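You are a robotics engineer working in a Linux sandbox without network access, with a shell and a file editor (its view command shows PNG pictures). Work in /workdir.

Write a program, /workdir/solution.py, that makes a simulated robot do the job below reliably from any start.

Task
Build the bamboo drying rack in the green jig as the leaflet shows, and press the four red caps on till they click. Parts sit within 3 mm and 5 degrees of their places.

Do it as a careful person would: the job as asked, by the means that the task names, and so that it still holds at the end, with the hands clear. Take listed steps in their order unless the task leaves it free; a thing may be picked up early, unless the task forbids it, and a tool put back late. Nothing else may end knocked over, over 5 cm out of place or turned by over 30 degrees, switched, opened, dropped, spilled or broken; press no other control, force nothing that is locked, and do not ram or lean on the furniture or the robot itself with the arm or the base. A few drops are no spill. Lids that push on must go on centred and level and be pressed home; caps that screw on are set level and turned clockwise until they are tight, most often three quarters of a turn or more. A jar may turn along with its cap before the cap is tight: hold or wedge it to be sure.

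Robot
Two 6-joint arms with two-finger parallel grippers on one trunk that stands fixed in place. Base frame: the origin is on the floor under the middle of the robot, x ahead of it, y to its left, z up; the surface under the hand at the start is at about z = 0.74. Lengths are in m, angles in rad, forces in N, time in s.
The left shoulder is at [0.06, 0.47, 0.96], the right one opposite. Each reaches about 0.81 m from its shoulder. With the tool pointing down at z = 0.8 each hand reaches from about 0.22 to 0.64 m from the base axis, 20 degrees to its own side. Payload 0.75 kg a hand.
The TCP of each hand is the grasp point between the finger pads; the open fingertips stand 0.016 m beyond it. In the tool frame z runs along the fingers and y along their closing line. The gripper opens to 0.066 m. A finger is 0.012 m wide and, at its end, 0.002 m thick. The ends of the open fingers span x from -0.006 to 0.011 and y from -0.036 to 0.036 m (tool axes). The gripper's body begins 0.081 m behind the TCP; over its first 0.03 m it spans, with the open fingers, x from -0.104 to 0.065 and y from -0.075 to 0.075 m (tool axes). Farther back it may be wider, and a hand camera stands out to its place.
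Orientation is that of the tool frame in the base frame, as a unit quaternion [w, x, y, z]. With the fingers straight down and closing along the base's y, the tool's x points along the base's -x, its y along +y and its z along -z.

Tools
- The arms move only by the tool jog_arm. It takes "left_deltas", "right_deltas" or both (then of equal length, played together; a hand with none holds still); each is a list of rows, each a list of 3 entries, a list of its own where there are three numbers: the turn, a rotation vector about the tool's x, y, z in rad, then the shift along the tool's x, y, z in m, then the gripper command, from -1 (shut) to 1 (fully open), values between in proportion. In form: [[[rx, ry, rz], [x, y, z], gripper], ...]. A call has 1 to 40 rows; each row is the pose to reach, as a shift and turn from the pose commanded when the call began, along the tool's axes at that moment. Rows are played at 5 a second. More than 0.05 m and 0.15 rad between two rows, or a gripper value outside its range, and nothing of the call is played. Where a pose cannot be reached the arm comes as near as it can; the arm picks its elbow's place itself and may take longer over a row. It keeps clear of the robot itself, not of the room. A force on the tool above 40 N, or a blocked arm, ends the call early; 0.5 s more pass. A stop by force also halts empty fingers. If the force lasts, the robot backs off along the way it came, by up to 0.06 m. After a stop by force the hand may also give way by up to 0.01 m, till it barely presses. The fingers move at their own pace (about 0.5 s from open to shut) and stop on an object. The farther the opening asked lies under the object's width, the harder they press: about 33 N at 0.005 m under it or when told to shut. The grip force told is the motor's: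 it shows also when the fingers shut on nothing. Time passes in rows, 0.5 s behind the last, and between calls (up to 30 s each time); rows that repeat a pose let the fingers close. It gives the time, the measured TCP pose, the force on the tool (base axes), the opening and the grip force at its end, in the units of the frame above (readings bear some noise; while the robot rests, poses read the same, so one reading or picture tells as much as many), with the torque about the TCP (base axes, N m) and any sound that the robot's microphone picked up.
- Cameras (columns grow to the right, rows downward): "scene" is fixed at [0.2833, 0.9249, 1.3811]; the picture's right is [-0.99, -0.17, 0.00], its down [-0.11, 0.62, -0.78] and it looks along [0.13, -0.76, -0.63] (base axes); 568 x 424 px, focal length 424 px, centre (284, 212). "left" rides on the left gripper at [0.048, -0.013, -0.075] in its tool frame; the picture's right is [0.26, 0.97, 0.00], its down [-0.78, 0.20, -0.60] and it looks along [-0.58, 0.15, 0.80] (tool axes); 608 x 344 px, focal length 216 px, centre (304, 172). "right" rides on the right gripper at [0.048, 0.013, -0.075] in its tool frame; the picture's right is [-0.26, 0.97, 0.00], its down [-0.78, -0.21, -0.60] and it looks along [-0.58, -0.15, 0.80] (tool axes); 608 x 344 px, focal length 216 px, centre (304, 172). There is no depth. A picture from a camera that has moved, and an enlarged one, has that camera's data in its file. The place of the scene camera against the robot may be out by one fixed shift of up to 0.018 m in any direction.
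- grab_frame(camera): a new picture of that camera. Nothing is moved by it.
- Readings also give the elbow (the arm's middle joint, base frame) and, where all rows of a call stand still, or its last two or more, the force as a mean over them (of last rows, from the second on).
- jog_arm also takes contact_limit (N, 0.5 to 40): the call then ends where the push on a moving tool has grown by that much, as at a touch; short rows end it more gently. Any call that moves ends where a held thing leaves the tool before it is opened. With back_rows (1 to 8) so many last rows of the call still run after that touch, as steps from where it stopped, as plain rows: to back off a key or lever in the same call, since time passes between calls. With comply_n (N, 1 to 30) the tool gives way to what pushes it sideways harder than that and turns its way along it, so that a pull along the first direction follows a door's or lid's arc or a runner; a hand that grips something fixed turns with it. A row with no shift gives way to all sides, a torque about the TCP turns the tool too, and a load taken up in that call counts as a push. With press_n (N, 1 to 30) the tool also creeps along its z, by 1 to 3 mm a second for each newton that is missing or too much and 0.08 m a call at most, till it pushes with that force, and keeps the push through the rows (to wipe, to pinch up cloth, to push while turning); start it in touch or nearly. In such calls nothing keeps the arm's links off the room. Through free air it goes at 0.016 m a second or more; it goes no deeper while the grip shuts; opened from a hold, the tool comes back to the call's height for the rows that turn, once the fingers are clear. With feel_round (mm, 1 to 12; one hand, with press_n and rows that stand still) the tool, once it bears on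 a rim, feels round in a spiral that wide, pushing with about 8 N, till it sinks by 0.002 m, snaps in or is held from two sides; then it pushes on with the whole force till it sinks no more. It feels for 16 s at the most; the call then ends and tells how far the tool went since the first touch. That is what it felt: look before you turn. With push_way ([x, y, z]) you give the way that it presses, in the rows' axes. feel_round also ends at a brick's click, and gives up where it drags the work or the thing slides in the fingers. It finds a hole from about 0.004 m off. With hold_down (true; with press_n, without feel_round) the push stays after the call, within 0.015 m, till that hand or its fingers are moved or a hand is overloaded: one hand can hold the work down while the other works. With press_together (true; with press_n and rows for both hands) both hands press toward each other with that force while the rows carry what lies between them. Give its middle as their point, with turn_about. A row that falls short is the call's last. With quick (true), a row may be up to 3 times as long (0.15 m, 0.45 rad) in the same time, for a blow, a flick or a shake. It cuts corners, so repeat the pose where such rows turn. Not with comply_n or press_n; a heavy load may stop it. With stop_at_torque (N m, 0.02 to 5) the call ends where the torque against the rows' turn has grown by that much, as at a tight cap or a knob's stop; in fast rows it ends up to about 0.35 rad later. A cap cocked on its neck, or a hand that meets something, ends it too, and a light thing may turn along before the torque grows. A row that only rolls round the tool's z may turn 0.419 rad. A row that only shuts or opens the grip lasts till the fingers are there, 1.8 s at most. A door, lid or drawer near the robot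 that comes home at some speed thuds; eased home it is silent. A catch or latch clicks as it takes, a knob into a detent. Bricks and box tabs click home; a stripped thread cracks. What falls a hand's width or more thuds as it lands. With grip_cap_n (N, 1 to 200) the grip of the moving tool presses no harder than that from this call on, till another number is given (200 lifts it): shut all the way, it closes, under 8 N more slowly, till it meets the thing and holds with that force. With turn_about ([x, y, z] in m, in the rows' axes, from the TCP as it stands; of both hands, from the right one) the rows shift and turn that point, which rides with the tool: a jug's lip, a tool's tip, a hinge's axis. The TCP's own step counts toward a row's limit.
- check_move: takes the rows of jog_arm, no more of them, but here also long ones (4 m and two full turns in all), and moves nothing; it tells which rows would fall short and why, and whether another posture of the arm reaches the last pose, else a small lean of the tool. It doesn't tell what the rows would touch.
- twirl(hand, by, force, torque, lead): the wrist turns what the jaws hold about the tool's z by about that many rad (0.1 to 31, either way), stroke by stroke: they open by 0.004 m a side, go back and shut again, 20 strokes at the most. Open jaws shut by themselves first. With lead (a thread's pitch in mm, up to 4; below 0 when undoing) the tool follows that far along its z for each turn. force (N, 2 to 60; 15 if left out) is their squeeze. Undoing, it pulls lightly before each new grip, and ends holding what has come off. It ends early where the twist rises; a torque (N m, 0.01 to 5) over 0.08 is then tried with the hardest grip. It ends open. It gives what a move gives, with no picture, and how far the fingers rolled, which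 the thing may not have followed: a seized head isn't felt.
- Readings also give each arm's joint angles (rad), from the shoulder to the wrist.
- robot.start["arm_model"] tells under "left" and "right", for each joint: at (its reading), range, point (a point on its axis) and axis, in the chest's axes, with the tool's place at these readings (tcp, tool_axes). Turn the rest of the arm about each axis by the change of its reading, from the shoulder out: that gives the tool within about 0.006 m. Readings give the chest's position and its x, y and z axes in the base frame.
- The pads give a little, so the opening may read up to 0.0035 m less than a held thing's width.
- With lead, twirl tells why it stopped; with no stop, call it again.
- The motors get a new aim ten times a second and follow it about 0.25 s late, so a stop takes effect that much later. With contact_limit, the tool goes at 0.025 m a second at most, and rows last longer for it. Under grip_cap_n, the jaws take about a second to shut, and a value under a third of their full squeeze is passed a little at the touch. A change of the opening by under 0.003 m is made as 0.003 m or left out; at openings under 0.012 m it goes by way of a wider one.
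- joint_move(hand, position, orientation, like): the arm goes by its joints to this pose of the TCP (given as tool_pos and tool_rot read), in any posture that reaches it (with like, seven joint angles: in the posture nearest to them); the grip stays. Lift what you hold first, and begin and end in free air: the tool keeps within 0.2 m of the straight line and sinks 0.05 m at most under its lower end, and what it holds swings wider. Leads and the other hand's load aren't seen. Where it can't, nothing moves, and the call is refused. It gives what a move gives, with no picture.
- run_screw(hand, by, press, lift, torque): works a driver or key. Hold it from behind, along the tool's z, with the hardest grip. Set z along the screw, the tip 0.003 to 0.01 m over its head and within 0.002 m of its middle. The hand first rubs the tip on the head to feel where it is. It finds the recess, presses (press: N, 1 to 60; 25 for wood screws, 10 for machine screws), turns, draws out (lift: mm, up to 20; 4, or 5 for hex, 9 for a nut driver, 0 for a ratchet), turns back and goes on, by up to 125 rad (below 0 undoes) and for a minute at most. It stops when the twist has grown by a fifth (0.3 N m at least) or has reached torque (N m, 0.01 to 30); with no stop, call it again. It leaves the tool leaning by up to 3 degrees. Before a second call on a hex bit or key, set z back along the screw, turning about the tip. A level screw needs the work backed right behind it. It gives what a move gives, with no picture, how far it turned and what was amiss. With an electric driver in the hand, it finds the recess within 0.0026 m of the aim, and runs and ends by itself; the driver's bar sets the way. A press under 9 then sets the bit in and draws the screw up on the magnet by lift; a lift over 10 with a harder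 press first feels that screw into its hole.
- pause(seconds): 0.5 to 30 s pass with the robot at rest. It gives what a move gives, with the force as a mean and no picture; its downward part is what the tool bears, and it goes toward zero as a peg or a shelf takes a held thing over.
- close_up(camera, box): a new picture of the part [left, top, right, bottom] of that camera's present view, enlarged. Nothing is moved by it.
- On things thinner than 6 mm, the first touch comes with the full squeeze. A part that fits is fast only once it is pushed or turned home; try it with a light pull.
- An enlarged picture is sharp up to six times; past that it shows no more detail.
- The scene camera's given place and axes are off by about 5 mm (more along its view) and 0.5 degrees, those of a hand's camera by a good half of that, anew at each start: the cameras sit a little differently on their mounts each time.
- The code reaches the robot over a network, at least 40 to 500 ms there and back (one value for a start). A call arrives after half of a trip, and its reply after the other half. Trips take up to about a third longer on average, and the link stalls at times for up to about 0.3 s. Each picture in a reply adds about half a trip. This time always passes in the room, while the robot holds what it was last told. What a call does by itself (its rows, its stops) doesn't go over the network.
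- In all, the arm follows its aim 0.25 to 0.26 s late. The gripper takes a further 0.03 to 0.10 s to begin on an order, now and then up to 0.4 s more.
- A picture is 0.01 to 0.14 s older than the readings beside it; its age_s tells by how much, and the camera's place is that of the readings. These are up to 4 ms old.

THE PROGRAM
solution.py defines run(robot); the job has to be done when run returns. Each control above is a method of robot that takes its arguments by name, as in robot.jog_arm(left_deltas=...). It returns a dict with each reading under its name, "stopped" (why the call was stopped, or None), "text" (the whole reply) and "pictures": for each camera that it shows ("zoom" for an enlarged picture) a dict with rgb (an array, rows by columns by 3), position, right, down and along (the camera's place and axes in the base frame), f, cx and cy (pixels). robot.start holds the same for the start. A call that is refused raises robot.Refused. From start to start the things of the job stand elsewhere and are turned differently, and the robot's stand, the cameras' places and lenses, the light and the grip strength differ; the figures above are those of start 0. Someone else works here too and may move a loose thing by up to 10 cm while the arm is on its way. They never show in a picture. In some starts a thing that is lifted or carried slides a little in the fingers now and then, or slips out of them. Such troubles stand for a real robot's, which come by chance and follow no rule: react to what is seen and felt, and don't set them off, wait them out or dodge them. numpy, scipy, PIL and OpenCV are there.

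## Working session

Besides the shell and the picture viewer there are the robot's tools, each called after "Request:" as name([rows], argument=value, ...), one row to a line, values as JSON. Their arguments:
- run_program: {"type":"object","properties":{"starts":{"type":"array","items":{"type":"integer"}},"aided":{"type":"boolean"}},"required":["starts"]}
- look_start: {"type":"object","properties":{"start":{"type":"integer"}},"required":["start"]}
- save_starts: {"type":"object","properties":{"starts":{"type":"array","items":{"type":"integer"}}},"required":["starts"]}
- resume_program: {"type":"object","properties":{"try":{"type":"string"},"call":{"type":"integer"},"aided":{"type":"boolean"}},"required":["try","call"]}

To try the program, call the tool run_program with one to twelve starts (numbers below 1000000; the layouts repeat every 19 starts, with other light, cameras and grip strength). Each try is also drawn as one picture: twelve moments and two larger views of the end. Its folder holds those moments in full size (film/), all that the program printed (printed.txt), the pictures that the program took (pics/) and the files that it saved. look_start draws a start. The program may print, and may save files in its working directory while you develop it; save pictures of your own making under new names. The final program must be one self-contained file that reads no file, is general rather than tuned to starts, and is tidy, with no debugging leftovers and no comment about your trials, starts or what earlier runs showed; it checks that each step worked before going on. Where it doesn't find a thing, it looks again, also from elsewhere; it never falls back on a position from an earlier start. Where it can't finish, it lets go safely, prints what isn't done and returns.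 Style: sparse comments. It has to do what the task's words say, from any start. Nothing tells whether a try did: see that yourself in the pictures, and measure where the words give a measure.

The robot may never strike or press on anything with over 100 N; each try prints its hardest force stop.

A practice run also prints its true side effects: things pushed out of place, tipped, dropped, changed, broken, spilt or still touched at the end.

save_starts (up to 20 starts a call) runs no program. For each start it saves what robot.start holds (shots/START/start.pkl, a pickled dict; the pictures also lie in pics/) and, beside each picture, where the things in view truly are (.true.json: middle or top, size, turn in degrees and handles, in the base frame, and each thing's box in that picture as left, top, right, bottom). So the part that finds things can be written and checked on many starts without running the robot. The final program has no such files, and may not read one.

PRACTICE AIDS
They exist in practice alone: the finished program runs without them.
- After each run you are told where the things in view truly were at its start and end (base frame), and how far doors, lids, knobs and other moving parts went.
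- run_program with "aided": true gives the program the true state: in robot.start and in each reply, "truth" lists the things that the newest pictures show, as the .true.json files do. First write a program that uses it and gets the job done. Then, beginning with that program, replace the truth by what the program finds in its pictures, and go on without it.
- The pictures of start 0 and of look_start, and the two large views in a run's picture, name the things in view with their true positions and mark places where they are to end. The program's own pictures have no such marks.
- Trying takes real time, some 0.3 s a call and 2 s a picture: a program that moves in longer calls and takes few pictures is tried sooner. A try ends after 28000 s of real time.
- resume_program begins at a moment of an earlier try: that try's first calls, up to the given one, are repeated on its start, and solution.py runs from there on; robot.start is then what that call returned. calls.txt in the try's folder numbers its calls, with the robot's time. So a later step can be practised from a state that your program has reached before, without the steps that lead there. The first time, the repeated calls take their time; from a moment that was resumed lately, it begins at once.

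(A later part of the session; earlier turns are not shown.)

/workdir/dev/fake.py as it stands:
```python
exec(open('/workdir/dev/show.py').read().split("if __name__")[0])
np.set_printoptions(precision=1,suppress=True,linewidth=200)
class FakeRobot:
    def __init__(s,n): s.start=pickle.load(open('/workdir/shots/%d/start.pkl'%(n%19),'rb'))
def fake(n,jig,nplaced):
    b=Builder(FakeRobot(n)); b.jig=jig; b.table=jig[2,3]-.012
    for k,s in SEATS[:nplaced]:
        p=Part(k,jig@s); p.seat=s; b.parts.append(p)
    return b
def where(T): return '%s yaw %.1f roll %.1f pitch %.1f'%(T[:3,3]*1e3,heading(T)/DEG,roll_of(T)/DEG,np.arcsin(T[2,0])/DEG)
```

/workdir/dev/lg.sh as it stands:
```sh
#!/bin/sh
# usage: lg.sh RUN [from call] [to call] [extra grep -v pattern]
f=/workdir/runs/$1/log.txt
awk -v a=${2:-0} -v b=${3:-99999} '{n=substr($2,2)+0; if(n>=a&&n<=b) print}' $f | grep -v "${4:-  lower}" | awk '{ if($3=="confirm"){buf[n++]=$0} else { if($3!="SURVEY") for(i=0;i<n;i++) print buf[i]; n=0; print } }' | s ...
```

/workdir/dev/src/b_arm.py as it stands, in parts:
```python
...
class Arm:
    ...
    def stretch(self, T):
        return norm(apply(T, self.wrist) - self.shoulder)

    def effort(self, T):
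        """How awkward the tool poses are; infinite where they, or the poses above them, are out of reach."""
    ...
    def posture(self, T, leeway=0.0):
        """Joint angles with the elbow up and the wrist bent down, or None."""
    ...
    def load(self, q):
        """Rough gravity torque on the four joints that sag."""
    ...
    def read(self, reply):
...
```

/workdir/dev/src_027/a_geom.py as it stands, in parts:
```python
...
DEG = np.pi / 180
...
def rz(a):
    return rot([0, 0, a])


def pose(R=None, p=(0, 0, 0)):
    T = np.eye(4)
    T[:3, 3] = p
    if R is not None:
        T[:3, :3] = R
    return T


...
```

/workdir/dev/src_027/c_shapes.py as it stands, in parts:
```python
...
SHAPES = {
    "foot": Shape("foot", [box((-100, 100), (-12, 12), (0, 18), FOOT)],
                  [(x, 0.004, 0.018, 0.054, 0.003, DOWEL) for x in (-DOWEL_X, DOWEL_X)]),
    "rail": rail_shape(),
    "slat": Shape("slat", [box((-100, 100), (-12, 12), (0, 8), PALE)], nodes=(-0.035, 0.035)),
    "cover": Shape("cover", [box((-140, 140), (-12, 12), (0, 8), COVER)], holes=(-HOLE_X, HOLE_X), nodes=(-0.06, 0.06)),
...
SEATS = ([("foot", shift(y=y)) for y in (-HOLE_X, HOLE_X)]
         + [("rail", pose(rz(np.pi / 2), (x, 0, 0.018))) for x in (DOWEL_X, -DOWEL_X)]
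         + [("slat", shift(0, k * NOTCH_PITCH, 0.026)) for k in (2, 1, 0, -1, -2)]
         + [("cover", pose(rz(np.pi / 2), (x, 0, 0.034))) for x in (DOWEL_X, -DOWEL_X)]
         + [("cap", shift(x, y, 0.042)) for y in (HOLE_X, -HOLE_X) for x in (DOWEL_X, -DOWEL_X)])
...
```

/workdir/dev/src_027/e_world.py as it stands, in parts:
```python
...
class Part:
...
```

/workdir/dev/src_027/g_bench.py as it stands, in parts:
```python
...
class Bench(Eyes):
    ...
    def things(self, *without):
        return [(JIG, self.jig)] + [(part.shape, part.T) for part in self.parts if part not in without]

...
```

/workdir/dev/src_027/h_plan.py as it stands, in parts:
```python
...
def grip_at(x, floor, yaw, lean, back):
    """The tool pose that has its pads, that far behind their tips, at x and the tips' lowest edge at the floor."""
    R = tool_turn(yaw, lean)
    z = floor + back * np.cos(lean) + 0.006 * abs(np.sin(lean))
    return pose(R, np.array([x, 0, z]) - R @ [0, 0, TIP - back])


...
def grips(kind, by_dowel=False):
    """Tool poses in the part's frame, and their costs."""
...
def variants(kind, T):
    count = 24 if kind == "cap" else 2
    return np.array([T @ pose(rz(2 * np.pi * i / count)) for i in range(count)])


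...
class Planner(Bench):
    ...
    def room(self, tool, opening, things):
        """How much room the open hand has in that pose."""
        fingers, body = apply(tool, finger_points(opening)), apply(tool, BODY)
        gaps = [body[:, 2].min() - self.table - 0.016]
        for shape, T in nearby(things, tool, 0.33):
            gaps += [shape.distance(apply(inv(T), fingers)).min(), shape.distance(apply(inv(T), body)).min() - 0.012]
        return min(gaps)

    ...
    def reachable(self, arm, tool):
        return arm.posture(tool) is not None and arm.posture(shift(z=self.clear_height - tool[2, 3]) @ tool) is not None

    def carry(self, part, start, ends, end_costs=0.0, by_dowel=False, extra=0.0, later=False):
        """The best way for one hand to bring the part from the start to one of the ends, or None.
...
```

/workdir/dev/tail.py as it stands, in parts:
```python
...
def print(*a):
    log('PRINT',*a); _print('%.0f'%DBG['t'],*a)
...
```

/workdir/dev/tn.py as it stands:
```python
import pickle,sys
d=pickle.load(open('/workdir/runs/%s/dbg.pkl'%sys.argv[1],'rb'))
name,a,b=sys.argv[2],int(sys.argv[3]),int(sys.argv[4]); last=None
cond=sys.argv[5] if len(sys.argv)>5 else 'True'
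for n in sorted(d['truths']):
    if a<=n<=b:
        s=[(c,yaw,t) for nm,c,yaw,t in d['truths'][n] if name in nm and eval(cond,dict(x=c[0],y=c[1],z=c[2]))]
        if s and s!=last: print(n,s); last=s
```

```bash
cd /workdir && python dev/tn.py 028_start33 slat 0 756 'y<-0.3 or x<0.38 and y<-0.26' | head -30; dev/lg.sh 028_start33 70 75 XXX | head -3;  grep -E "confirm slat" runs/028_start33/log.txt | awk '$2=="#74"' | cut -c1-140; dev/lg.sh 028_start33 686 762 | grep -v "VERIFY\| try " | cut -c1-190
```

```text
1 [([0.368, -0.34, 0.75], 0.0, 35)]
738 [([0.368, -0.339, 0.751], 0.0, 36)]
739 [([0.368, -0.338, 0.751], 0.0, 36)]
740 [([0.364, -0.338, 0.85], 0.0, 37)]
741 [([0.37, -0.335, 0.827], 0.0, 20)]
743 [([0.37, -0.335, 0.786], 0.0, 20)]
744 [([0.369, -0.336, 0.778], 0.0, 20)]
745 [([0.368, -0.338, 0.773], 0.0, 19)]
746 [([0.369, -0.338, 0.767], 0.0, 19)]
747 [([0.369, -0.338, 0.762], 0.0, 19)]
748 [([0.369, -0.338, 0.76], 0.0, 19)]
749 [([0.369, -0.338, 0.757], 0.0, 19)]
750 [([0.37, -0.338, 0.756], -1.0, 19)]
751 [([0.368, -0.339, 0.753], -1.0, 19)]
752 [([0.368, -0.339, 0.752], -1.0, 27)]
753 [([0.368, -0.339, 0.754], -1.0, 89)]
755 [([0.37, -0.339, 0.755], -1.0, 89)]
756 [([0.37, -0.339, 0.752], -1.0, 90)]
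#74 SURVEY {'foot': 2, 'rail': 2, 'slat': 5, 'cover': 2, 'cap': 4}
 105.1 #74 confirm slat fit 61 [ 516.1 -205.4  748. ] yaw -1.8 roll -1.1 pitch -4.8 share 0.97 shown 1.00 colour 0.97
 105.1 #74 confirm slat fit 62 [ 385.2 -251.8  752. ] yaw 1.3 roll -0.1 pitch -0.0 share 0.97 shown 1.00 colour 0.96
 105.1 #74 confirm slat fit 64 [ 433.8 -154.9  751.8] yaw -1.2 roll -0.2 pitch -0.0 share 0.98 shown 1.00 colour 0.88
 105.1 #74 confirm slat fit 66 [407.6 -93.  752.2] yaw -0.1 roll 0.0 pitch -0.1 share 0.99 shown 1.00 colour 0.80
 105.1 #74 confirm slat fit 71 [ 369.  -338.1  747.2] yaw -0.3 roll 35.0 pitch -0.2 share 0.96 shown 1.00 colour 0.53
#689 confirm slat fit 264 [412.4 72.9 776.3] yaw 179.8 roll -0.5 pitch -0.1 share 0.89 shown 1.00 colour 0.95
#689 WAY direct slat [412.4 72.8 776.8] yaw 179.8 roll -0.0 pitch -0.0 left cost 0.1 lean 5 at [1. -0. 17.5] open 0.038 -> [414.7 72.4 777.1] yaw 179.3 roll 0.0 pitch 0.0
#691 pregrasp fit 269 [-1.3 -0.9 0.9] mm [-0.1 -0.1 0.1] deg share 1.00 shown 0.00 colour 0.91
#703 picked slat gap 22.9
#721 confirm slat fit 272 [414.2 72.6 776.4] yaw 179.8 roll -0.0 pitch -0.2 share 0.94 shown 1.00 colour 0.94
#726 confirm slat fit 282 [368.4 -337.1 747.1] yaw -0.2 roll 37.0 pitch -0.1 share 0.93 shown 1.00 colour 0.40
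#726 WAY relay slat [368.4 -337.1 747.1] yaw -0.2 roll 37.0 pitch -0.1 right cost 2.0 lean 0 at [0. 0. 17.] open 0.044 -> [369. -338.1 747.2] yaw -0.3 roll 0.0 pitch 0.0
#728 pregrasp fit 283 [-0.2 -0.8 0.9] mm [-0.1 -0.2 0.2] deg share 0.96 shown 0.00 colour 0.38
#738 picked slat gap 23.8
#742 in_hand fit 284 [-0.2 0.8 1.2] mm [-0.7 -0. 0.2] deg share 0.84 n 85
#762 confirm slat fit 288 [370. -343.8 752. ] yaw -1.0 roll -92.3 pitch 0.0 share 0.89 shown 1.00 colour 0.47
#762 WAY relay slat [370. -343.8 752. ] yaw -1.0 roll -92.3 pitch 0.0 right cost 2.0 lean 0 at [0. 0. 17.] open 0.044 -> [369. -338.1 747.2] yaw -0.3 roll 0.0 pitch 0.0
```

```bash
cd /workdir && python dev/show.py 028_start33 282 288 341
```

```text
(no output)
```

View /workdir/pics/a.png

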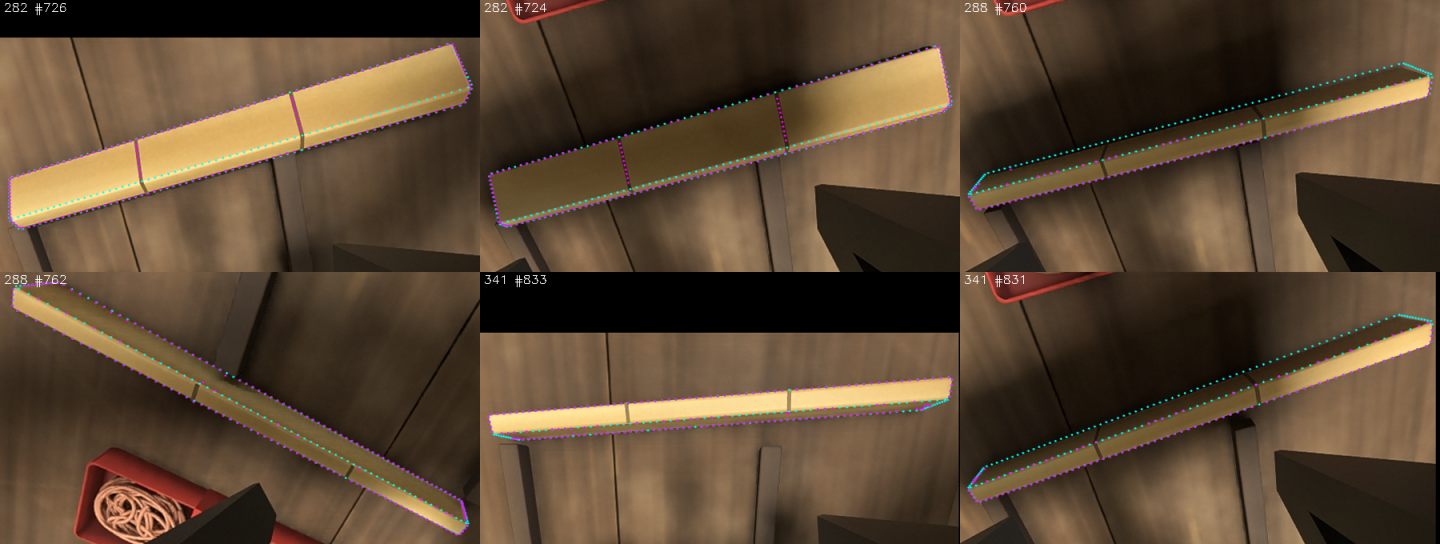

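```bash
cd /workdir && dev/lg.sh 028_start34 74 262 | grep -v "VERIFY\| try " | cut -c1-200 | head -40;  python dev/tn.py 028_start34 foot 0 270 | awk 'NR%3==1' | head -24
```

```text
#74 SURVEY {'foot': 2, 'rail': 2, 'slat': 5, 'cover': 2, 'cap': 4}
#79 confirm cap fit 80 [714.1 128.5 738.9] yaw 0.0 roll 0.0 pitch 0.0 share 1.00 shown 1.00 colour 0.95
#87 PRINT Trouble: a cap is out of reach.
#91 confirm foot fit 82 [614. 352.7 738.6] yaw 71.0 roll -2.4 pitch -0.0 share 0.79 shown 1.00 colour 0.72
#91 WAY direct foot [614. 352.7 738.6] yaw 71.0 roll -2.4 pitch -0.0 left cost 1.0 lean 5 at [-1. 0. 19.5] open 0.044 -> [416.2 184.4 750.9] yaw -1.0 roll 0.0 pitch 0.0
#93 pregrasp fit 85 [0.2 -0.1 0.6] mm [1.2 -0.1 0.1] deg share 0.88 shown 0.00 colour 0.95
#104 picked foot gap 23.2
#108 in_hand fit 86 [0.5 -0.5 0. ] mm [-0.4 -0.5 -0. ] deg share 0.88 n 85
#110 in_hand fit 88 [0.3 -0.2 -0.1] mm [0.4 -0.5 -0. ] deg share 0.87 n 79
#110 anchor [-0.3 0.3 0.1] mm [0.2 -0. -0. ] deg
#119 slide [2. -1.8 -0.3] [0. 0.2 0.5] lag 1.3 F [5.6 -3.5 -0.5]
#120 slide [1.3 -1.1 3.4] [0. -0.3 0.4] lag 8.9 F [3.1 -4.1 1.9]
#121 slide [1.3 -0.1 3.3] [-0.4 0.1 0.8] lag 9.8 F [0.5 -0.3 6.6]
#122 slide [0.3 0.9 2.1] [-0.1 0.1 0.8] lag 6.1 F [-5.2 3.7 6.1]
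#123 seated foot [0.3 0.9 2.1] yaw 0.8 roll -0.1 pitch -0.1 lag -1.8
#130 confirm foot fit 93 [415.5 185.1 751.7] yaw -0.7 roll 0.6 pitch 0.2 share 0.79 shown 1.00 colour 0.56
#134 confirm foot fit 101 [609.7 21.5 738.6] yaw 83.9 roll 1.1 pitch 0.1 share 0.74 shown 0.93 colour 0.91
#134 WAY relay foot [609.7 21.5 738.6] yaw 83.9 roll 1.1 pitch 0.1 left cost 2.2 lean 35 at [75.9 3.3 40.5] open 0.044 -> [418.3 306.4 750.9] yaw 134.0 roll 0.0 pitch 0.0
#136 pregrasp fit 102 [0. 0.4 0. ] mm [-0.4 0.1 0.2] deg share 0.93 shown 0.00 colour 0.99
#145 picked foot gap 6.7
#149 in_hand fit 103 [-0.3 -1. -0.7] mm [-1.7 -0.4 -0.3] deg share 0.70 n 143
#149 LOOSE 5 fit 104 [0.3 -4.5 -2.4] mm [-5. -0.4 0.2] deg share 0.80 n 179
#169 confirm foot fit 106 [420.3 306.5 749.1] yaw 134.0 roll -1.9 pitch 0.1 share 0.53 shown 1.00 colour 0.46
#169 PRINT Trouble: a foot is not where it was expected.
#175 confirm foot fit 113 [415.7 184.9 750.8] yaw -1.0 roll 0.7 pitch 0.0 share 0.73 shown 0.97 colour 0.33
#196 SURVEY {'foot': 0, 'rail': 2, 'slat': 5, 'cover': 2, 'cap': 4}
#218 SURVEY {'foot': 0, 'rail': 2, 'slat': 5, 'cover': 2, 'cap': 4}
#256 SURVEY {'foot': 1, 'rail': 2, 'slat': 5, 'cover': 2, 'cap': 4}
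#261 confirm foot fit 220 [410.5 315.6 750.3] yaw -46.2 roll 0.4 pitch 0.0 share 0.84 shown 1.00 colour 0.52
#261 WAY direct foot [410.5 315.6 750.3] yaw -46.2 roll 0.4 pitch 0.0 left cost 0.0 lean 0 at [0. 0. 19.] open 0.044 -> [420.5 428.3 750.9] yaw -1.0 roll 0.0 pitch 0.0
1 [([0.602, 0.366, 0.767], 162.0, 0), ([0.607, 0.035, 0.767], -5.0, 0)]
107 [([0.412, 0.192, 0.842], 90.0, 0), ([0.607, 0.035, 0.767], -5.0, 0)]
112 [([0.41, 0.197, 0.803], 90.0, 12), ([0.607, 0.035, 0.767], -5.0, 0)]
115 [([0.411, 0.197, 0.794], 90.0, 12), ([0.607, 0.035, 0.767], -5.0, 0)]
118 [([0.41, 0.199, 0.788], 90.0, 12), ([0.607, 0.035, 0.767], -5.0, 0)]
121 [([0.409, 0.195, 0.784], 91.0, 2), ([0.607, 0.035, 0.767], -5.0, 0)]
145 [([0.41, 0.194, 0.779], 90.0, 0), ([0.606, 0.034, 0.767], -5.0, 0)]
150 [([0.41, 0.194, 0.779], 90.0, 0), ([0.412, 0.311, 0.817], 44.0, 4)]
153 [([0.41, 0.194, 0.779], 90.0, 0), ([0.408, 0.314, 0.797], 45.0, 4)]
156 [([0.41, 0.194, 0.779], 90.0, 0), ([0.409, 0.314, 0.788], 45.0, 4)]
159 [([0.41, 0.194, 0.779], 90.0, 0), ([0.409, 0.314, 0.78], 45.0, 3)]
162 [([0.41, 0.194, 0.779], 90.0, 0), ([0.409, 0.313, 0.78], 45.0, 0)]
```

```bash
cd /workdir && dev/lg.sh 028_start34 790 1077 | grep -v "VERIFY\| try \|confirm [sfr]" | cut -c1-220 | head -40;  python dev/tn.py 028_start34 cover 790 1077 'not (0.48<x<0.49 and abs(y-0.317)<0.01)' | awk 'NR%2==1'| head -30
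```

```text
#797 confirm cover fit 455 [451.5 632.3 753.6] yaw -4.0 roll 0.1 pitch 0.2 share 0.98 shown 1.00 colour 0.95
#797 WAY direct cover [451.5 632.3 753.6] yaw -4.0 roll 0.1 pitch 0.2 left cost 0.1 lean 0 at [-21. 0. 17.] open 0.044 -> [492.9 305. 784.9] yaw -91.2 roll 0.0 pitch 0.0
#799 pregrasp fit 457 [-0.5 0.1 0.4] mm [0.4 -0. 0. ] deg share 0.99 shown 0.00 colour 0.98
#808 picked cover gap 23.0
#810 TEXT stopped in row 4 (left hand): the held thing left the tool; the commanded pose is now the measured one 
#810 OFF left [-0.1 -8.1 35.3] mm [1.9 1. 0.4] deg q [-0.41, 0.4, 1.85, -0.05, 0.97, -0.53] rows 6 
#810 PRINT Trouble: the left arm stopped.
#839 SURVEY {'foot': 0, 'rail': 0, 'slat': 0, 'cover': 2, 'cap': 4}
#844 confirm cover fit 494 [447.6 629.7 753.8] yaw -2.7 roll 0.1 pitch 0.3 share 0.98 shown 1.00 colour 0.96
#844 WAY direct cover [447.6 629.7 753.8] yaw -2.7 roll 0.1 pitch 0.3 left cost 0.6 lean 5 at [-20. 0. 17.5] open 0.044 -> [492.9 305.1 784.9] yaw 88.9 roll 0.0 pitch 0.0
#846 pregrasp fit 496 [-0.7 -0.1 0.1] mm [0.2 0.1 -0. ] deg share 0.99 shown 0.00 colour 0.98
#855 picked cover gap 23.0
#859 in_hand fit 497 [-0.3 -0.3 0.1] mm [0.1 0.1 -0. ] deg share 0.88 n 123
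#861 in_hand fit 499 [-0.3 -0.3 0.1] mm [0.2 0.1 -0. ] deg share 0.97 n 134
#861 anchor [0.1 -0.3 0.1] mm [0. 0. 0.] deg
#873 PECK cover stirred left -1.5
#874 PECK cover stirred left -4.2
#875 in_hand fit 501 [-0.3 -0.4 0.5] mm [0.2 -0.3 -0.1] deg share 0.97 n 133
#875 PECK cover high end left -2.3
#882 PECK cover in left 1.1
#883 seated cover [0.4 0.1 3.1] yaw 0.0 roll -0.3 pitch -0.0 lag -4.1
#890 confirm cover fit 504 [492.7 306.3 785.7] yaw 88.9 roll -0.1 pitch 0.1 share 0.95 shown 0.97 colour 0.94
#894 confirm cover fit 513 [457.6 715.7 748.9] yaw -0.9 roll -28.7 pitch 0.4 share 0.92 shown 1.00 colour 0.97
#898 WAY relay cover [457.6 715.7 748.9] yaw -0.9 roll -28.7 pitch 0.4 left cost 0.9 lean 15 at [-24.1 0. 18. ] open 0.044 -> [393.3 -21.8 738.9] yaw -90.0 roll 0.0 pitch
#900 pregrasp fit 515 [-0.7 -0.4 -0.1] mm [1. 0.2 -0.1] deg share 0.75 shown 0.00 colour 0.98
#910 picked cover gap 24.0
#913 TEXT stopped in row 6 (left hand): the held thing left the tool; the commanded pose is now the measured one 
#913 OFF left [585.8 51.2 -159.3] mm [-5.9 -5. -74. ] deg q [-0.43, 0.43, 1.62, 0.26, 1.08, -0.9] rows 29 
#913 PRINT Trouble: the left arm stopped.
#920 confirm cover fit 540 [492.1 306.3 785.5] yaw 88.8 roll 0.1 pitch 0.1 share 0.93 shown 1.00 colour 0.93
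#941 SURVEY {'foot': 0, 'rail': 0, 'slat': 0, 'cover': 1, 'cap': 4}
#946 confirm cover fit 563 [497.3 631.3 757.3] yaw -2.7 roll -42.8 pitch 0.2 share 0.59 shown 1.00 colour 0.73
#950 WAY relay cover [497.3 631.3 757.3] yaw -2.7 roll -42.8 pitch 0.2 left cost 1.8 lean 15 at [-45.1 0. 18. ] open 0.044 -> [418.3 -21.8 738.9] yaw -90.0 roll 0.0 pitch
#952 pregrasp fit 565 [-0.6 1.7 0.2] mm [-0. -0.1 -0.2] deg share 0.44 shown 0.00 colour 0.44
#962 picked cover gap 7.0
#966 in_hand fit 566 [0.1 -1. -3. ] mm [-1. -0.4 0.2] deg share 0.39 n 16
#980 confirm cover fit 574 [423.9 -17.2 750.2] yaw -90.4 roll 90.4 pitch -0.1 share 0.96 shown 1.00 colour 0.91
#989 PRINT Trouble: a cover is out of reach.
#996 confirm cover fit 601 [492.1 306.3 785.3] yaw 88.8 roll 0.1 pitch 0.1 share 0.92 shown 1.00 colour 0.94
#1017 SURVEY {'foot': 0, 'rail': 0, 'slat': 0, 'cover': 0, 'cap': 4}
790 [([0.436, 0.642, 0.756], -3.0, 0), ([0.44, 0.727, 0.75], 0.0, 31)]
810 [([0.432, 0.639, 0.756], -2.0, 0), ([0.44, 0.727, 0.75], 0.0, 31)]
856 [([0.433, 0.638, 0.757], -2.0, 0), ([0.44, 0.727, 0.75], 0.0, 31)]
858 [([0.44, 0.727, 0.75], 0.0, 31)]
912 [([0.439, 0.724, 0.84], 0.0, 34)]
962 [([0.476, 0.647, 0.765], -2.0, 71)]
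964 [([0.475, 0.645, 0.848], -2.0, 70)]
966 [([0.414, -0.004, 0.819], -89.0, 91)]
968 [([0.418, -0.005, 0.77], -89.0, 90)]
970 [([0.417, -0.006, 0.757], -89.0, 90)]
972 [([0.418, -0.007, 0.752], -89.0, 90)]
```

```bash
cd /workdir && cat dev/t_plan.py; ls dev; ls shots | head -30
```

```text
exec(open('/workdir/dev/fake.py').read())
import json,time
def layout(n):
    th={}
    for f in glob.glob('/workdir/shots/%d/pics/*.true.json'%n):
        for t in json.load(open(f))['things']: th[(t['name'],tuple(t['centre']))]=t
    cr=[k[1] for k in th if k[0].startswith('red cracker')]
    c=np.array(cr[0][:2] if cr else (.36,-.425))
    return pose(None,np.r_[c+[.05,.54],.752]),[truth_pose(t) for t in th.values() if t['name'] in KIND],c
def run_layout(n,rng=None):
    jig,parts,cr=layout(n); b=fake(n,jig,0)
    b.parts=[Part(k,T) for k,T in parts]
    b.bearers=[p.T for p in b.loose('slat') if p.T[2,3]>b.table+.008]
    clutter=[p.T for p in b.parts if p.kind in THIN and p.T[2,3]>b.table+.004]
    class C:
        def __init__(s,corner,size,z,cell): s.c=RealChart(corner,size,z,cell); s.corner,s.cell=s.c.corner,cell
        def add(s,v): pass
        def evidence(s,*m):
            P=s.c.points; e=np.ones(P.shape[:2],np.float32)
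            for T in clutter:
                L=np.abs(apply(inv(T),P)); e[(np.abs(L[...,0]-.065)<.012)&(L[...,1]<.022)]=-1
            e[(np.abs(P[...,0]-cr[0])<.1)&(P[...,1]<cr[1]+.04)]=-1
            return e
    globals()['Chart']=C; b.look_down=lambda *a,**k:None
    out=[]
    for part in b.loose('cap'):
        if not b.carry(part,part.T,variants('cap',part.T),later=True):
            way=b.detour(part,jig@SEATS[-1][1],0.0)
            out.append('fetch(%.2f,%.2f)'%tuple(part.T[:2,3])+('FAIL' if way is None else '%s%.0f'%(way.arm.hand[0],np.arccos(-way.grip[2,2])/DEG)))
            if way: part.T=way.end
    for kind,seat in SEATS:
        if not b.loose(kind): continue
        target=b.target(kind,seat); s=kind[:2]+':'
        for hop in range(4):
            way,part=b.choose(kind,target)
            if rng is not None and hop==0:
                for _ in range(20):
                    a=rng.uniform(0,6.3); T=shift(*rng.uniform(.03,.1)*np.array([np.cos(a),np.sin(a)]))@part.T; T[2,3]=b.table
                    if b.vacant(part,T,.01) and min(norm(T[:2,3]-r.shoulder[:2]) for r in b.arms.values())<.72: part.T=T; break
                way=b.direct(part,target)
            direct=way is not None
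            way=way or b.detour(part,target,0.0)
            if way is None: s+='FAIL(%.2f,%.2f,%.0f)'%(*part.T[:2,3],heading(part.T)/DEG); part.T=target; break
            lean=np.arccos(-way.grip[2,2])/DEG
            s+=way.arm.hand[0]+('%.0f'%lean if lean>22 else '')+('d' if kind=='foot' and abs(way.grip[0,3])>.06 else '')+('!%.0f'%way.cost if way.cost>8 else '')
            part.T=way.end
            if direct: break
        else: s+='LOOP'; part.T=target
        part.seat=seat
        if len(s)>4 and (kind!='slat' or s not in('sl:rl',)) and s!='ca:rl': out.append(s)
    return ' '.join(out)
RealChart=Chart
rng=np.random.default_rng(int(sys.argv[1])) if int(sys.argv[1]) else None
for n in map(int,sys.argv[2:]):
    t=time.time(); print(n,run_layout(n,rng),'[%.0fs]'%(time.time()-t),flush=True)
F.npz
X.npz
build.sh
cal.pkl
cal.py
cal2.pkl
cal2.py
cal3.py
cmp.py
collect.py
dims.py
e2.py
e3.py
e4.py
e5.py
e6.py
ed.py
ev.sh
exp_fr.py
exp_ins.py
fake.py
fing.py
fr.py
fr2.py
fr3.py
fr4.py
gm.py
gm2.py
j.py
k0.py
lab.pkl
label.py
lg.sh
lib.py
meas.py
mont.py
plot.py
scat.py
show.py
slx.py
src
src_017
src_025
src_027
t_det.py
t_one.py
t_plan.py
tail.py
tn.py
tr.py
v0.py
z.py
0
1
10
11
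12
13
14
15
16
17
18
2
3
4
5
6
7
8
9
```

```bash
cd /workdir && cat dev/fake.py dev/show.py; cat dev/t_one.py | head -40; ls runs/028_start34 runs/028_start34/pics | head -20; du -sh runs; df -h /workdir | tail -1
```

```text
exec(open('/workdir/dev/show.py').read().split("if __name__")[0])
np.set_printoptions(precision=1,suppress=True,linewidth=200)
class FakeRobot:
    def __init__(s,n): s.start=pickle.load(open('/workdir/shots/%d/start.pkl'%(n%19),'rb'))
def fake(n,jig,nplaced):
    b=Builder(FakeRobot(n)); b.jig=jig; b.table=jig[2,3]-.012
    for k,s in SEATS[:nplaced]:
        p=Part(k,jig@s); p.seat=s; b.parts.append(p)
    return b
def where(T): return '%s yaw %.1f roll %.1f pitch %.1f'%(T[:3,3]*1e3,heading(T)/DEG,roll_of(T)/DEG,np.arcsin(T[2,0])/DEG)
# usage: show.py RUN fit ids... [c = class map]
exec(open('/workdir/dev/lib.py').read())
def load_run(run):
    run='/workdir/runs/'+run
    d=pickle.load(open(run+'/dbg.pkl','rb'))
    files=[f for f in sorted(glob.glob(run+'/pics/*.png'),key=lambda f:int(os.path.basename(f).split('_')[0])) if not os.path.basename(f).startswith('000')]
    d['file']=dict(zip(sorted(d['views']),files)); d['cache']={}
    return d
def get_view(d,n,T=None):
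    v=d['views'][n]; w=View.__new__(View)
    w.rgb=cv2.imread(d['file'][n])[...,::-1].copy(); w.f=v['f']; w.centre=v['centre']; w.T=v['T'] if T is None else T; w.size=np.array(w.rgb.shape[1::-1]); w.n=n
    w.arm=None; w.free=np.ones(w.rgb.shape[:2],np.uint8)
    if v['hand']:
        w.arm=FakeArm(); w.arm.tint=v['tint']; w.free=unhidden(v['lens'],v['gap'],w.f,w.centre,w.size)
    return w
def shape_of(n): return JIG if n=='jig' else SHAPES[n]
if __name__=='__main__':
    d=load_run(sys.argv[1]); ims=[]; cm='c' in sys.argv
    for a in sys.argv[2:]:
        if a=='c': continue
        if a[0]=='#': ims.append(get_view(d,int(a[1:])).rgb); continue
        f=d['fits'][int(a)]
        for (n,T,_,_),m,e in zip(f['views'],f['matches'],f['errors']):
            im=overlay(get_view(d,n,T),shape_of(f['pieces'][0][0]),shift(*e[:3])@f['T'],(None,m),cm=cm)
            cv2.putText(im,'%s #%d'%(a,n),(4,14),0,.5,(255,255,255)); ims.append(im)
    save(ims,cols=2 if len(ims)<5 else 3,scale=1 if len(ims)<5 else .8)
exec(open('dev/lib.py').read())
def trace(k,*a):
    if k=='fit': a[0].dbg=a[1:]
ims=[]
for spec in sys.argv[1:]:
    s,kind,x,y=spec.split(','); d=load_views(glob.glob('runs/01[01]_start'+s)[0]); add_tint(d); views=[v for v in d['views'] if v.hand]
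    k,T=min((truth_pose(t) for t in d['truth'] if KIND.get(t['name'])==kind),key=lambda a:norm(a[1][:2,3]-[float(x),float(y)]))
    f=Fit(SHAPES[k],T,best_views(views,SHAPES[k],T),loose_spread(k),[(JIG,d['jig'])],(9,5,2.5,1.5))
    print(untwist(inv(T)@f.T),f.share)
    for v,m in list(zip(*f.dbg[1:]))[:3]: ims.append(overlay(v,SHAPES[k],f.T,m))
save(ims)
runs/028_start34:
calls.txt
dbg.pkl
film
film.png
log.txt
pics
printed.txt
solution.py

runs/028_start34/pics:
000_left.json
000_left.png
000_right.json
000_right.png
000_scene.json
000_scene.png
004_scene.json
004_scene.png
006_zoom.json
3.3G	runs
/dev/vda        252G  4.8G   77G   6% /
```

```bash
cd /workdir && cat > /tmp/r.py <<'EOF'
exec(open('/workdir/dev/fake.py').read())
b=fake(15,pose(rz(-1*DEG),(.4183,.3064,.7509)),0)
p=Part('cap',pose(None,(.7141,.1285,.7389))); b.parts=[p]
G,c=grips('cap'); a=b.arms['left']
print(a.shoulder,a.span,a.wrist)
T=p.T@G
out=T[:,:3,:3]@a.wrist+T[:,:3,3]-a.shoulder
i=norm(out,axis=1).argmin(); print(out[i]*1e3,norm(out[i]),np.isfinite(a.effort(T)).sum(), b.room(T[i],.044,b.things(p)))
EOF
python /tmp/r.py; python - <<'EOF'
import json,glob
for n in range(19):
    th={}
    for f in glob.glob('/workdir/shots/%d/pics/*.true.json'%n):
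        for t in json.load(open(f))['things']: th[(t['name'],tuple(t['centre']))]=t
    d=sorted((min(((c[0]-.06)**2+(c[1]-s*.47)**2)**.5 for s in(-1,1)),c[:2]) for nm,c in th if 'cap' in nm)
    print(n,'%.3f'%d[-1][0],d[-1][1],end=' | ')
EOF
```

```text
[0.1 0.5 1. ] 0.605877050104113 [-0.   0.  -0.2]
[ 515.3 -261.3  -72.9] 0.5823659353067475 3 0.006153775995574665
0 0.648 (0.589, -0.096) | 1 0.651 (0.643, -0.18) | 2 0.685 (0.62, 0.076) | 3 0.580 (0.571, -0.195) | 4 0.706 (0.602, -0.017) | 5 0.698 (0.659, 0.112) | 6 0.720 (0.627, -0.026) | 7 0.716 (0.671, -0.097) | 8 0.573 (0.548, -0.17) | 9 0.624 (0.666, -0.322) | 10 0.660 (0.619, -0.119) | 11 0.665 (0.628, -0.124) | 12 0.695 (0.599, -0.032) | 13 0.682 (0.563, -0.009) | 14 0.715 (0.745, -0.265) | 15 0.724 (0.707, 0.145) | 16 0.715 (0.62, -0.026) | 17 0.692 (0.596, -0.032) | 18 0.714 (0.716, -0.189) | 
```

```bash
cd /workdir && grep -E " #74 confirm cap" runs/028_start34/log.txt | cut -c1-100; cat >> /tmp/r.py <<'EOF'
for xy in ((.562,.1205),(.548,.041),(.511,-.18)): b.parts.append(Part('cap',pose(None,(*xy,.7389))))
for j in np.flatnonzero(np.isfinite(a.effort(T))):
    things=b.things(p)+[(SHAPES[k],b.jig@s) for k,s in SEATS if k!='cap']
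    print(j,a.effort(T[j]),a.posture(T[j]),b.reachable(a,T[j]),b.room(T[j],.044,things)*1e3,b.room(T[j],.044,b.things(p))*1e3)
print(b.carry(p,p.T,variants('cap',p.T),later=True))
EOF
python /tmp/r.py
```

```text
 109.8 #74 confirm cap fit 76 [ 511.  -177.8  738.5] yaw -0.0 roll -0.0 pitch 0.0 share 0.94 shown 1
 109.8 #74 confirm cap fit 77 [562.4 119.3 738.4] yaw 0.0 roll 0.0 pitch 0.0 share 0.96 shown 1.00 c
 109.8 #74 confirm cap fit 78 [547.9  41.7 739.1] yaw -0.0 roll 0.0 pitch 0.0 share 0.94 shown 1.00 
 109.8 #74 confirm cap fit 79 [712.  128.5 738.8] yaw 0.0 roll 0.0 pitch 0.0 share 0.99 shown 1.00 c
[0.1 0.5 1. ] 0.605877050104113 [-0.   0.  -0.2]
[ 515.3 -261.3  -72.9] 0.5823659353067475 3 0.006153775995574665
241 1.8668210739856814 None False 6.153775995574665 6.153775995574665
252 1.3541688554541738 None False 6.153775995574665 6.153775995574665
263 1.6065717505554247 None False 6.153775995574665 6.153775995574665
None
```

```bash
cd /workdir && cat >> /tmp/r.py <<'EOF'
np.set_printoptions(precision=2)
print(a.limits.T)
for j in (241,252,263): print(a.posture(T[j],0.15), np.arccos(-G[j][2,2])/DEG)
for lean in (40,45,50,55,60):
  for d in (.70,.72,.73,.74,.75):
    t=pose(None,(.06+d,.47,.74))@grip_at(0,.005,0,lean*DEG,.006); q=a.posture(t,.15)
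    print(lean,d,None if q is None else q[[1,2,4]],'%.3f'%a.stretch(t),end=' | ')
  print()
EOF
python /tmp/r.py | tail -11
```

```text
None
[[-3.05 -1.82  0.03 -3.05 -1.83 -3.05]
 [ 3.05  1.22  3.11  3.05  2.2   3.05]]
[ 0.4   1.28  0.63  0.67  0.48 -0.87] 50.0
[ 0.47  1.22  0.76  0.14  0.29 -0.17] 50.0
[ 0.54  1.25  0.7  -0.57  0.4   0.72] 50.0
40 0.7 [1.1  0.91 0.43] 0.567 | 40 0.72 [1.21 0.69 0.54] 0.587 | 40 0.73 [1.29 0.53 0.63] 0.597 | 40 0.74 None 0.607 | 40 0.75 None 0.617 | 
45 0.7 [1.07 1.02 0.26] 0.555 | 45 0.72 [1.16 0.84 0.36] 0.575 | 45 0.73 [1.21 0.72 0.42] 0.585 | 45 0.74 [1.28 0.58 0.5 ] 0.595 | 45 0.75 None 0.605 | 
50 0.7 [1.06 1.1  0.11] 0.544 | 50 0.72 [1.13 0.94 0.19] 0.564 | 50 0.73 [1.18 0.85 0.25] 0.574 | 50 0.74 [1.23 0.73 0.3 ] 0.584 | 50 0.75 [1.3  0.59 0.38] 0.594 | 
55 0.7 None 0.536 | 55 0.72 None 0.555 | 55 0.73 [1.16 0.93 0.09] 0.565 | 55 0.74 [1.21 0.84 0.14] 0.575 | 55 0.75 [1.26 0.72 0.2 ] 0.585 | 
60 0.7 None 0.529 | 60 0.72 None 0.548 | 60 0.73 None 0.558 | 60 0.74 None 0.568 | 60 0.75 None 0.578 | 
```

```bash
cd /workdir && python dev/tn.py 028_start34 foot 160 265 'abs(y-.194)>.01'; grep -E "confirm foot" runs/028_start34/log.txt | awk '$2=="#196"||$2=="#218"||$2=="#256"' | cut -c8-130; python dev/show.py 028_start34 106 220
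```

```text
160 [([0.408, 0.313, 0.779], 45.0, 0)]
161 [([0.409, 0.313, 0.779], 45.0, 0)]
162 [([0.409, 0.313, 0.78], 45.0, 0)]
163 [([0.402, 0.324, 0.779], 45.0, 0)]
#196 confirm foot fit 118 [419.4 429.4 749.5] yaw -0.9 roll 0.5 pitch 0.1 share 0.07 shown 1.00 colour 0.00
#196 confirm foot fit 123 [415.7 307.6 749.3] yaw 133.8 roll 5.4 pitch 0.1 share 0.61 shown 0.97 colour 0.26
#196 confirm foot fit 128 [446.7 780.5 740.9] yaw -0.9 roll -0.1 pitch 0.1 share 0.61 shown 0.97 colour 0.40
#218 confirm foot fit 157 [420.4 430.4 753.5] yaw -2.5 roll 20.4 pitch -1.3 share 0.10 shown 0.97 colour 0.00
#218 confirm foot fit 160 [440.3 775.6 742.9] yaw -1.1 roll -19.0 pitch 0.3 share 0.63 shown 0.95 colour 0.37
#256 confirm foot fit 186 [425.5 428.1 747.4] yaw 2.7 roll 0.1 pitch 0.1 share 0.05 shown 1.00 colour 0.00
#256 confirm foot fit 190 [379.9 784.7 736.7] yaw -0.8 roll 0.4 pitch -0.1 share 0.60 shown 0.95 colour 0.55
#256 confirm foot fit 194 [411.4 315.5 750.5] yaw -46.3 roll -0.2 pitch -0.0 share 0.74 shown 1.00 colour 0.48
```

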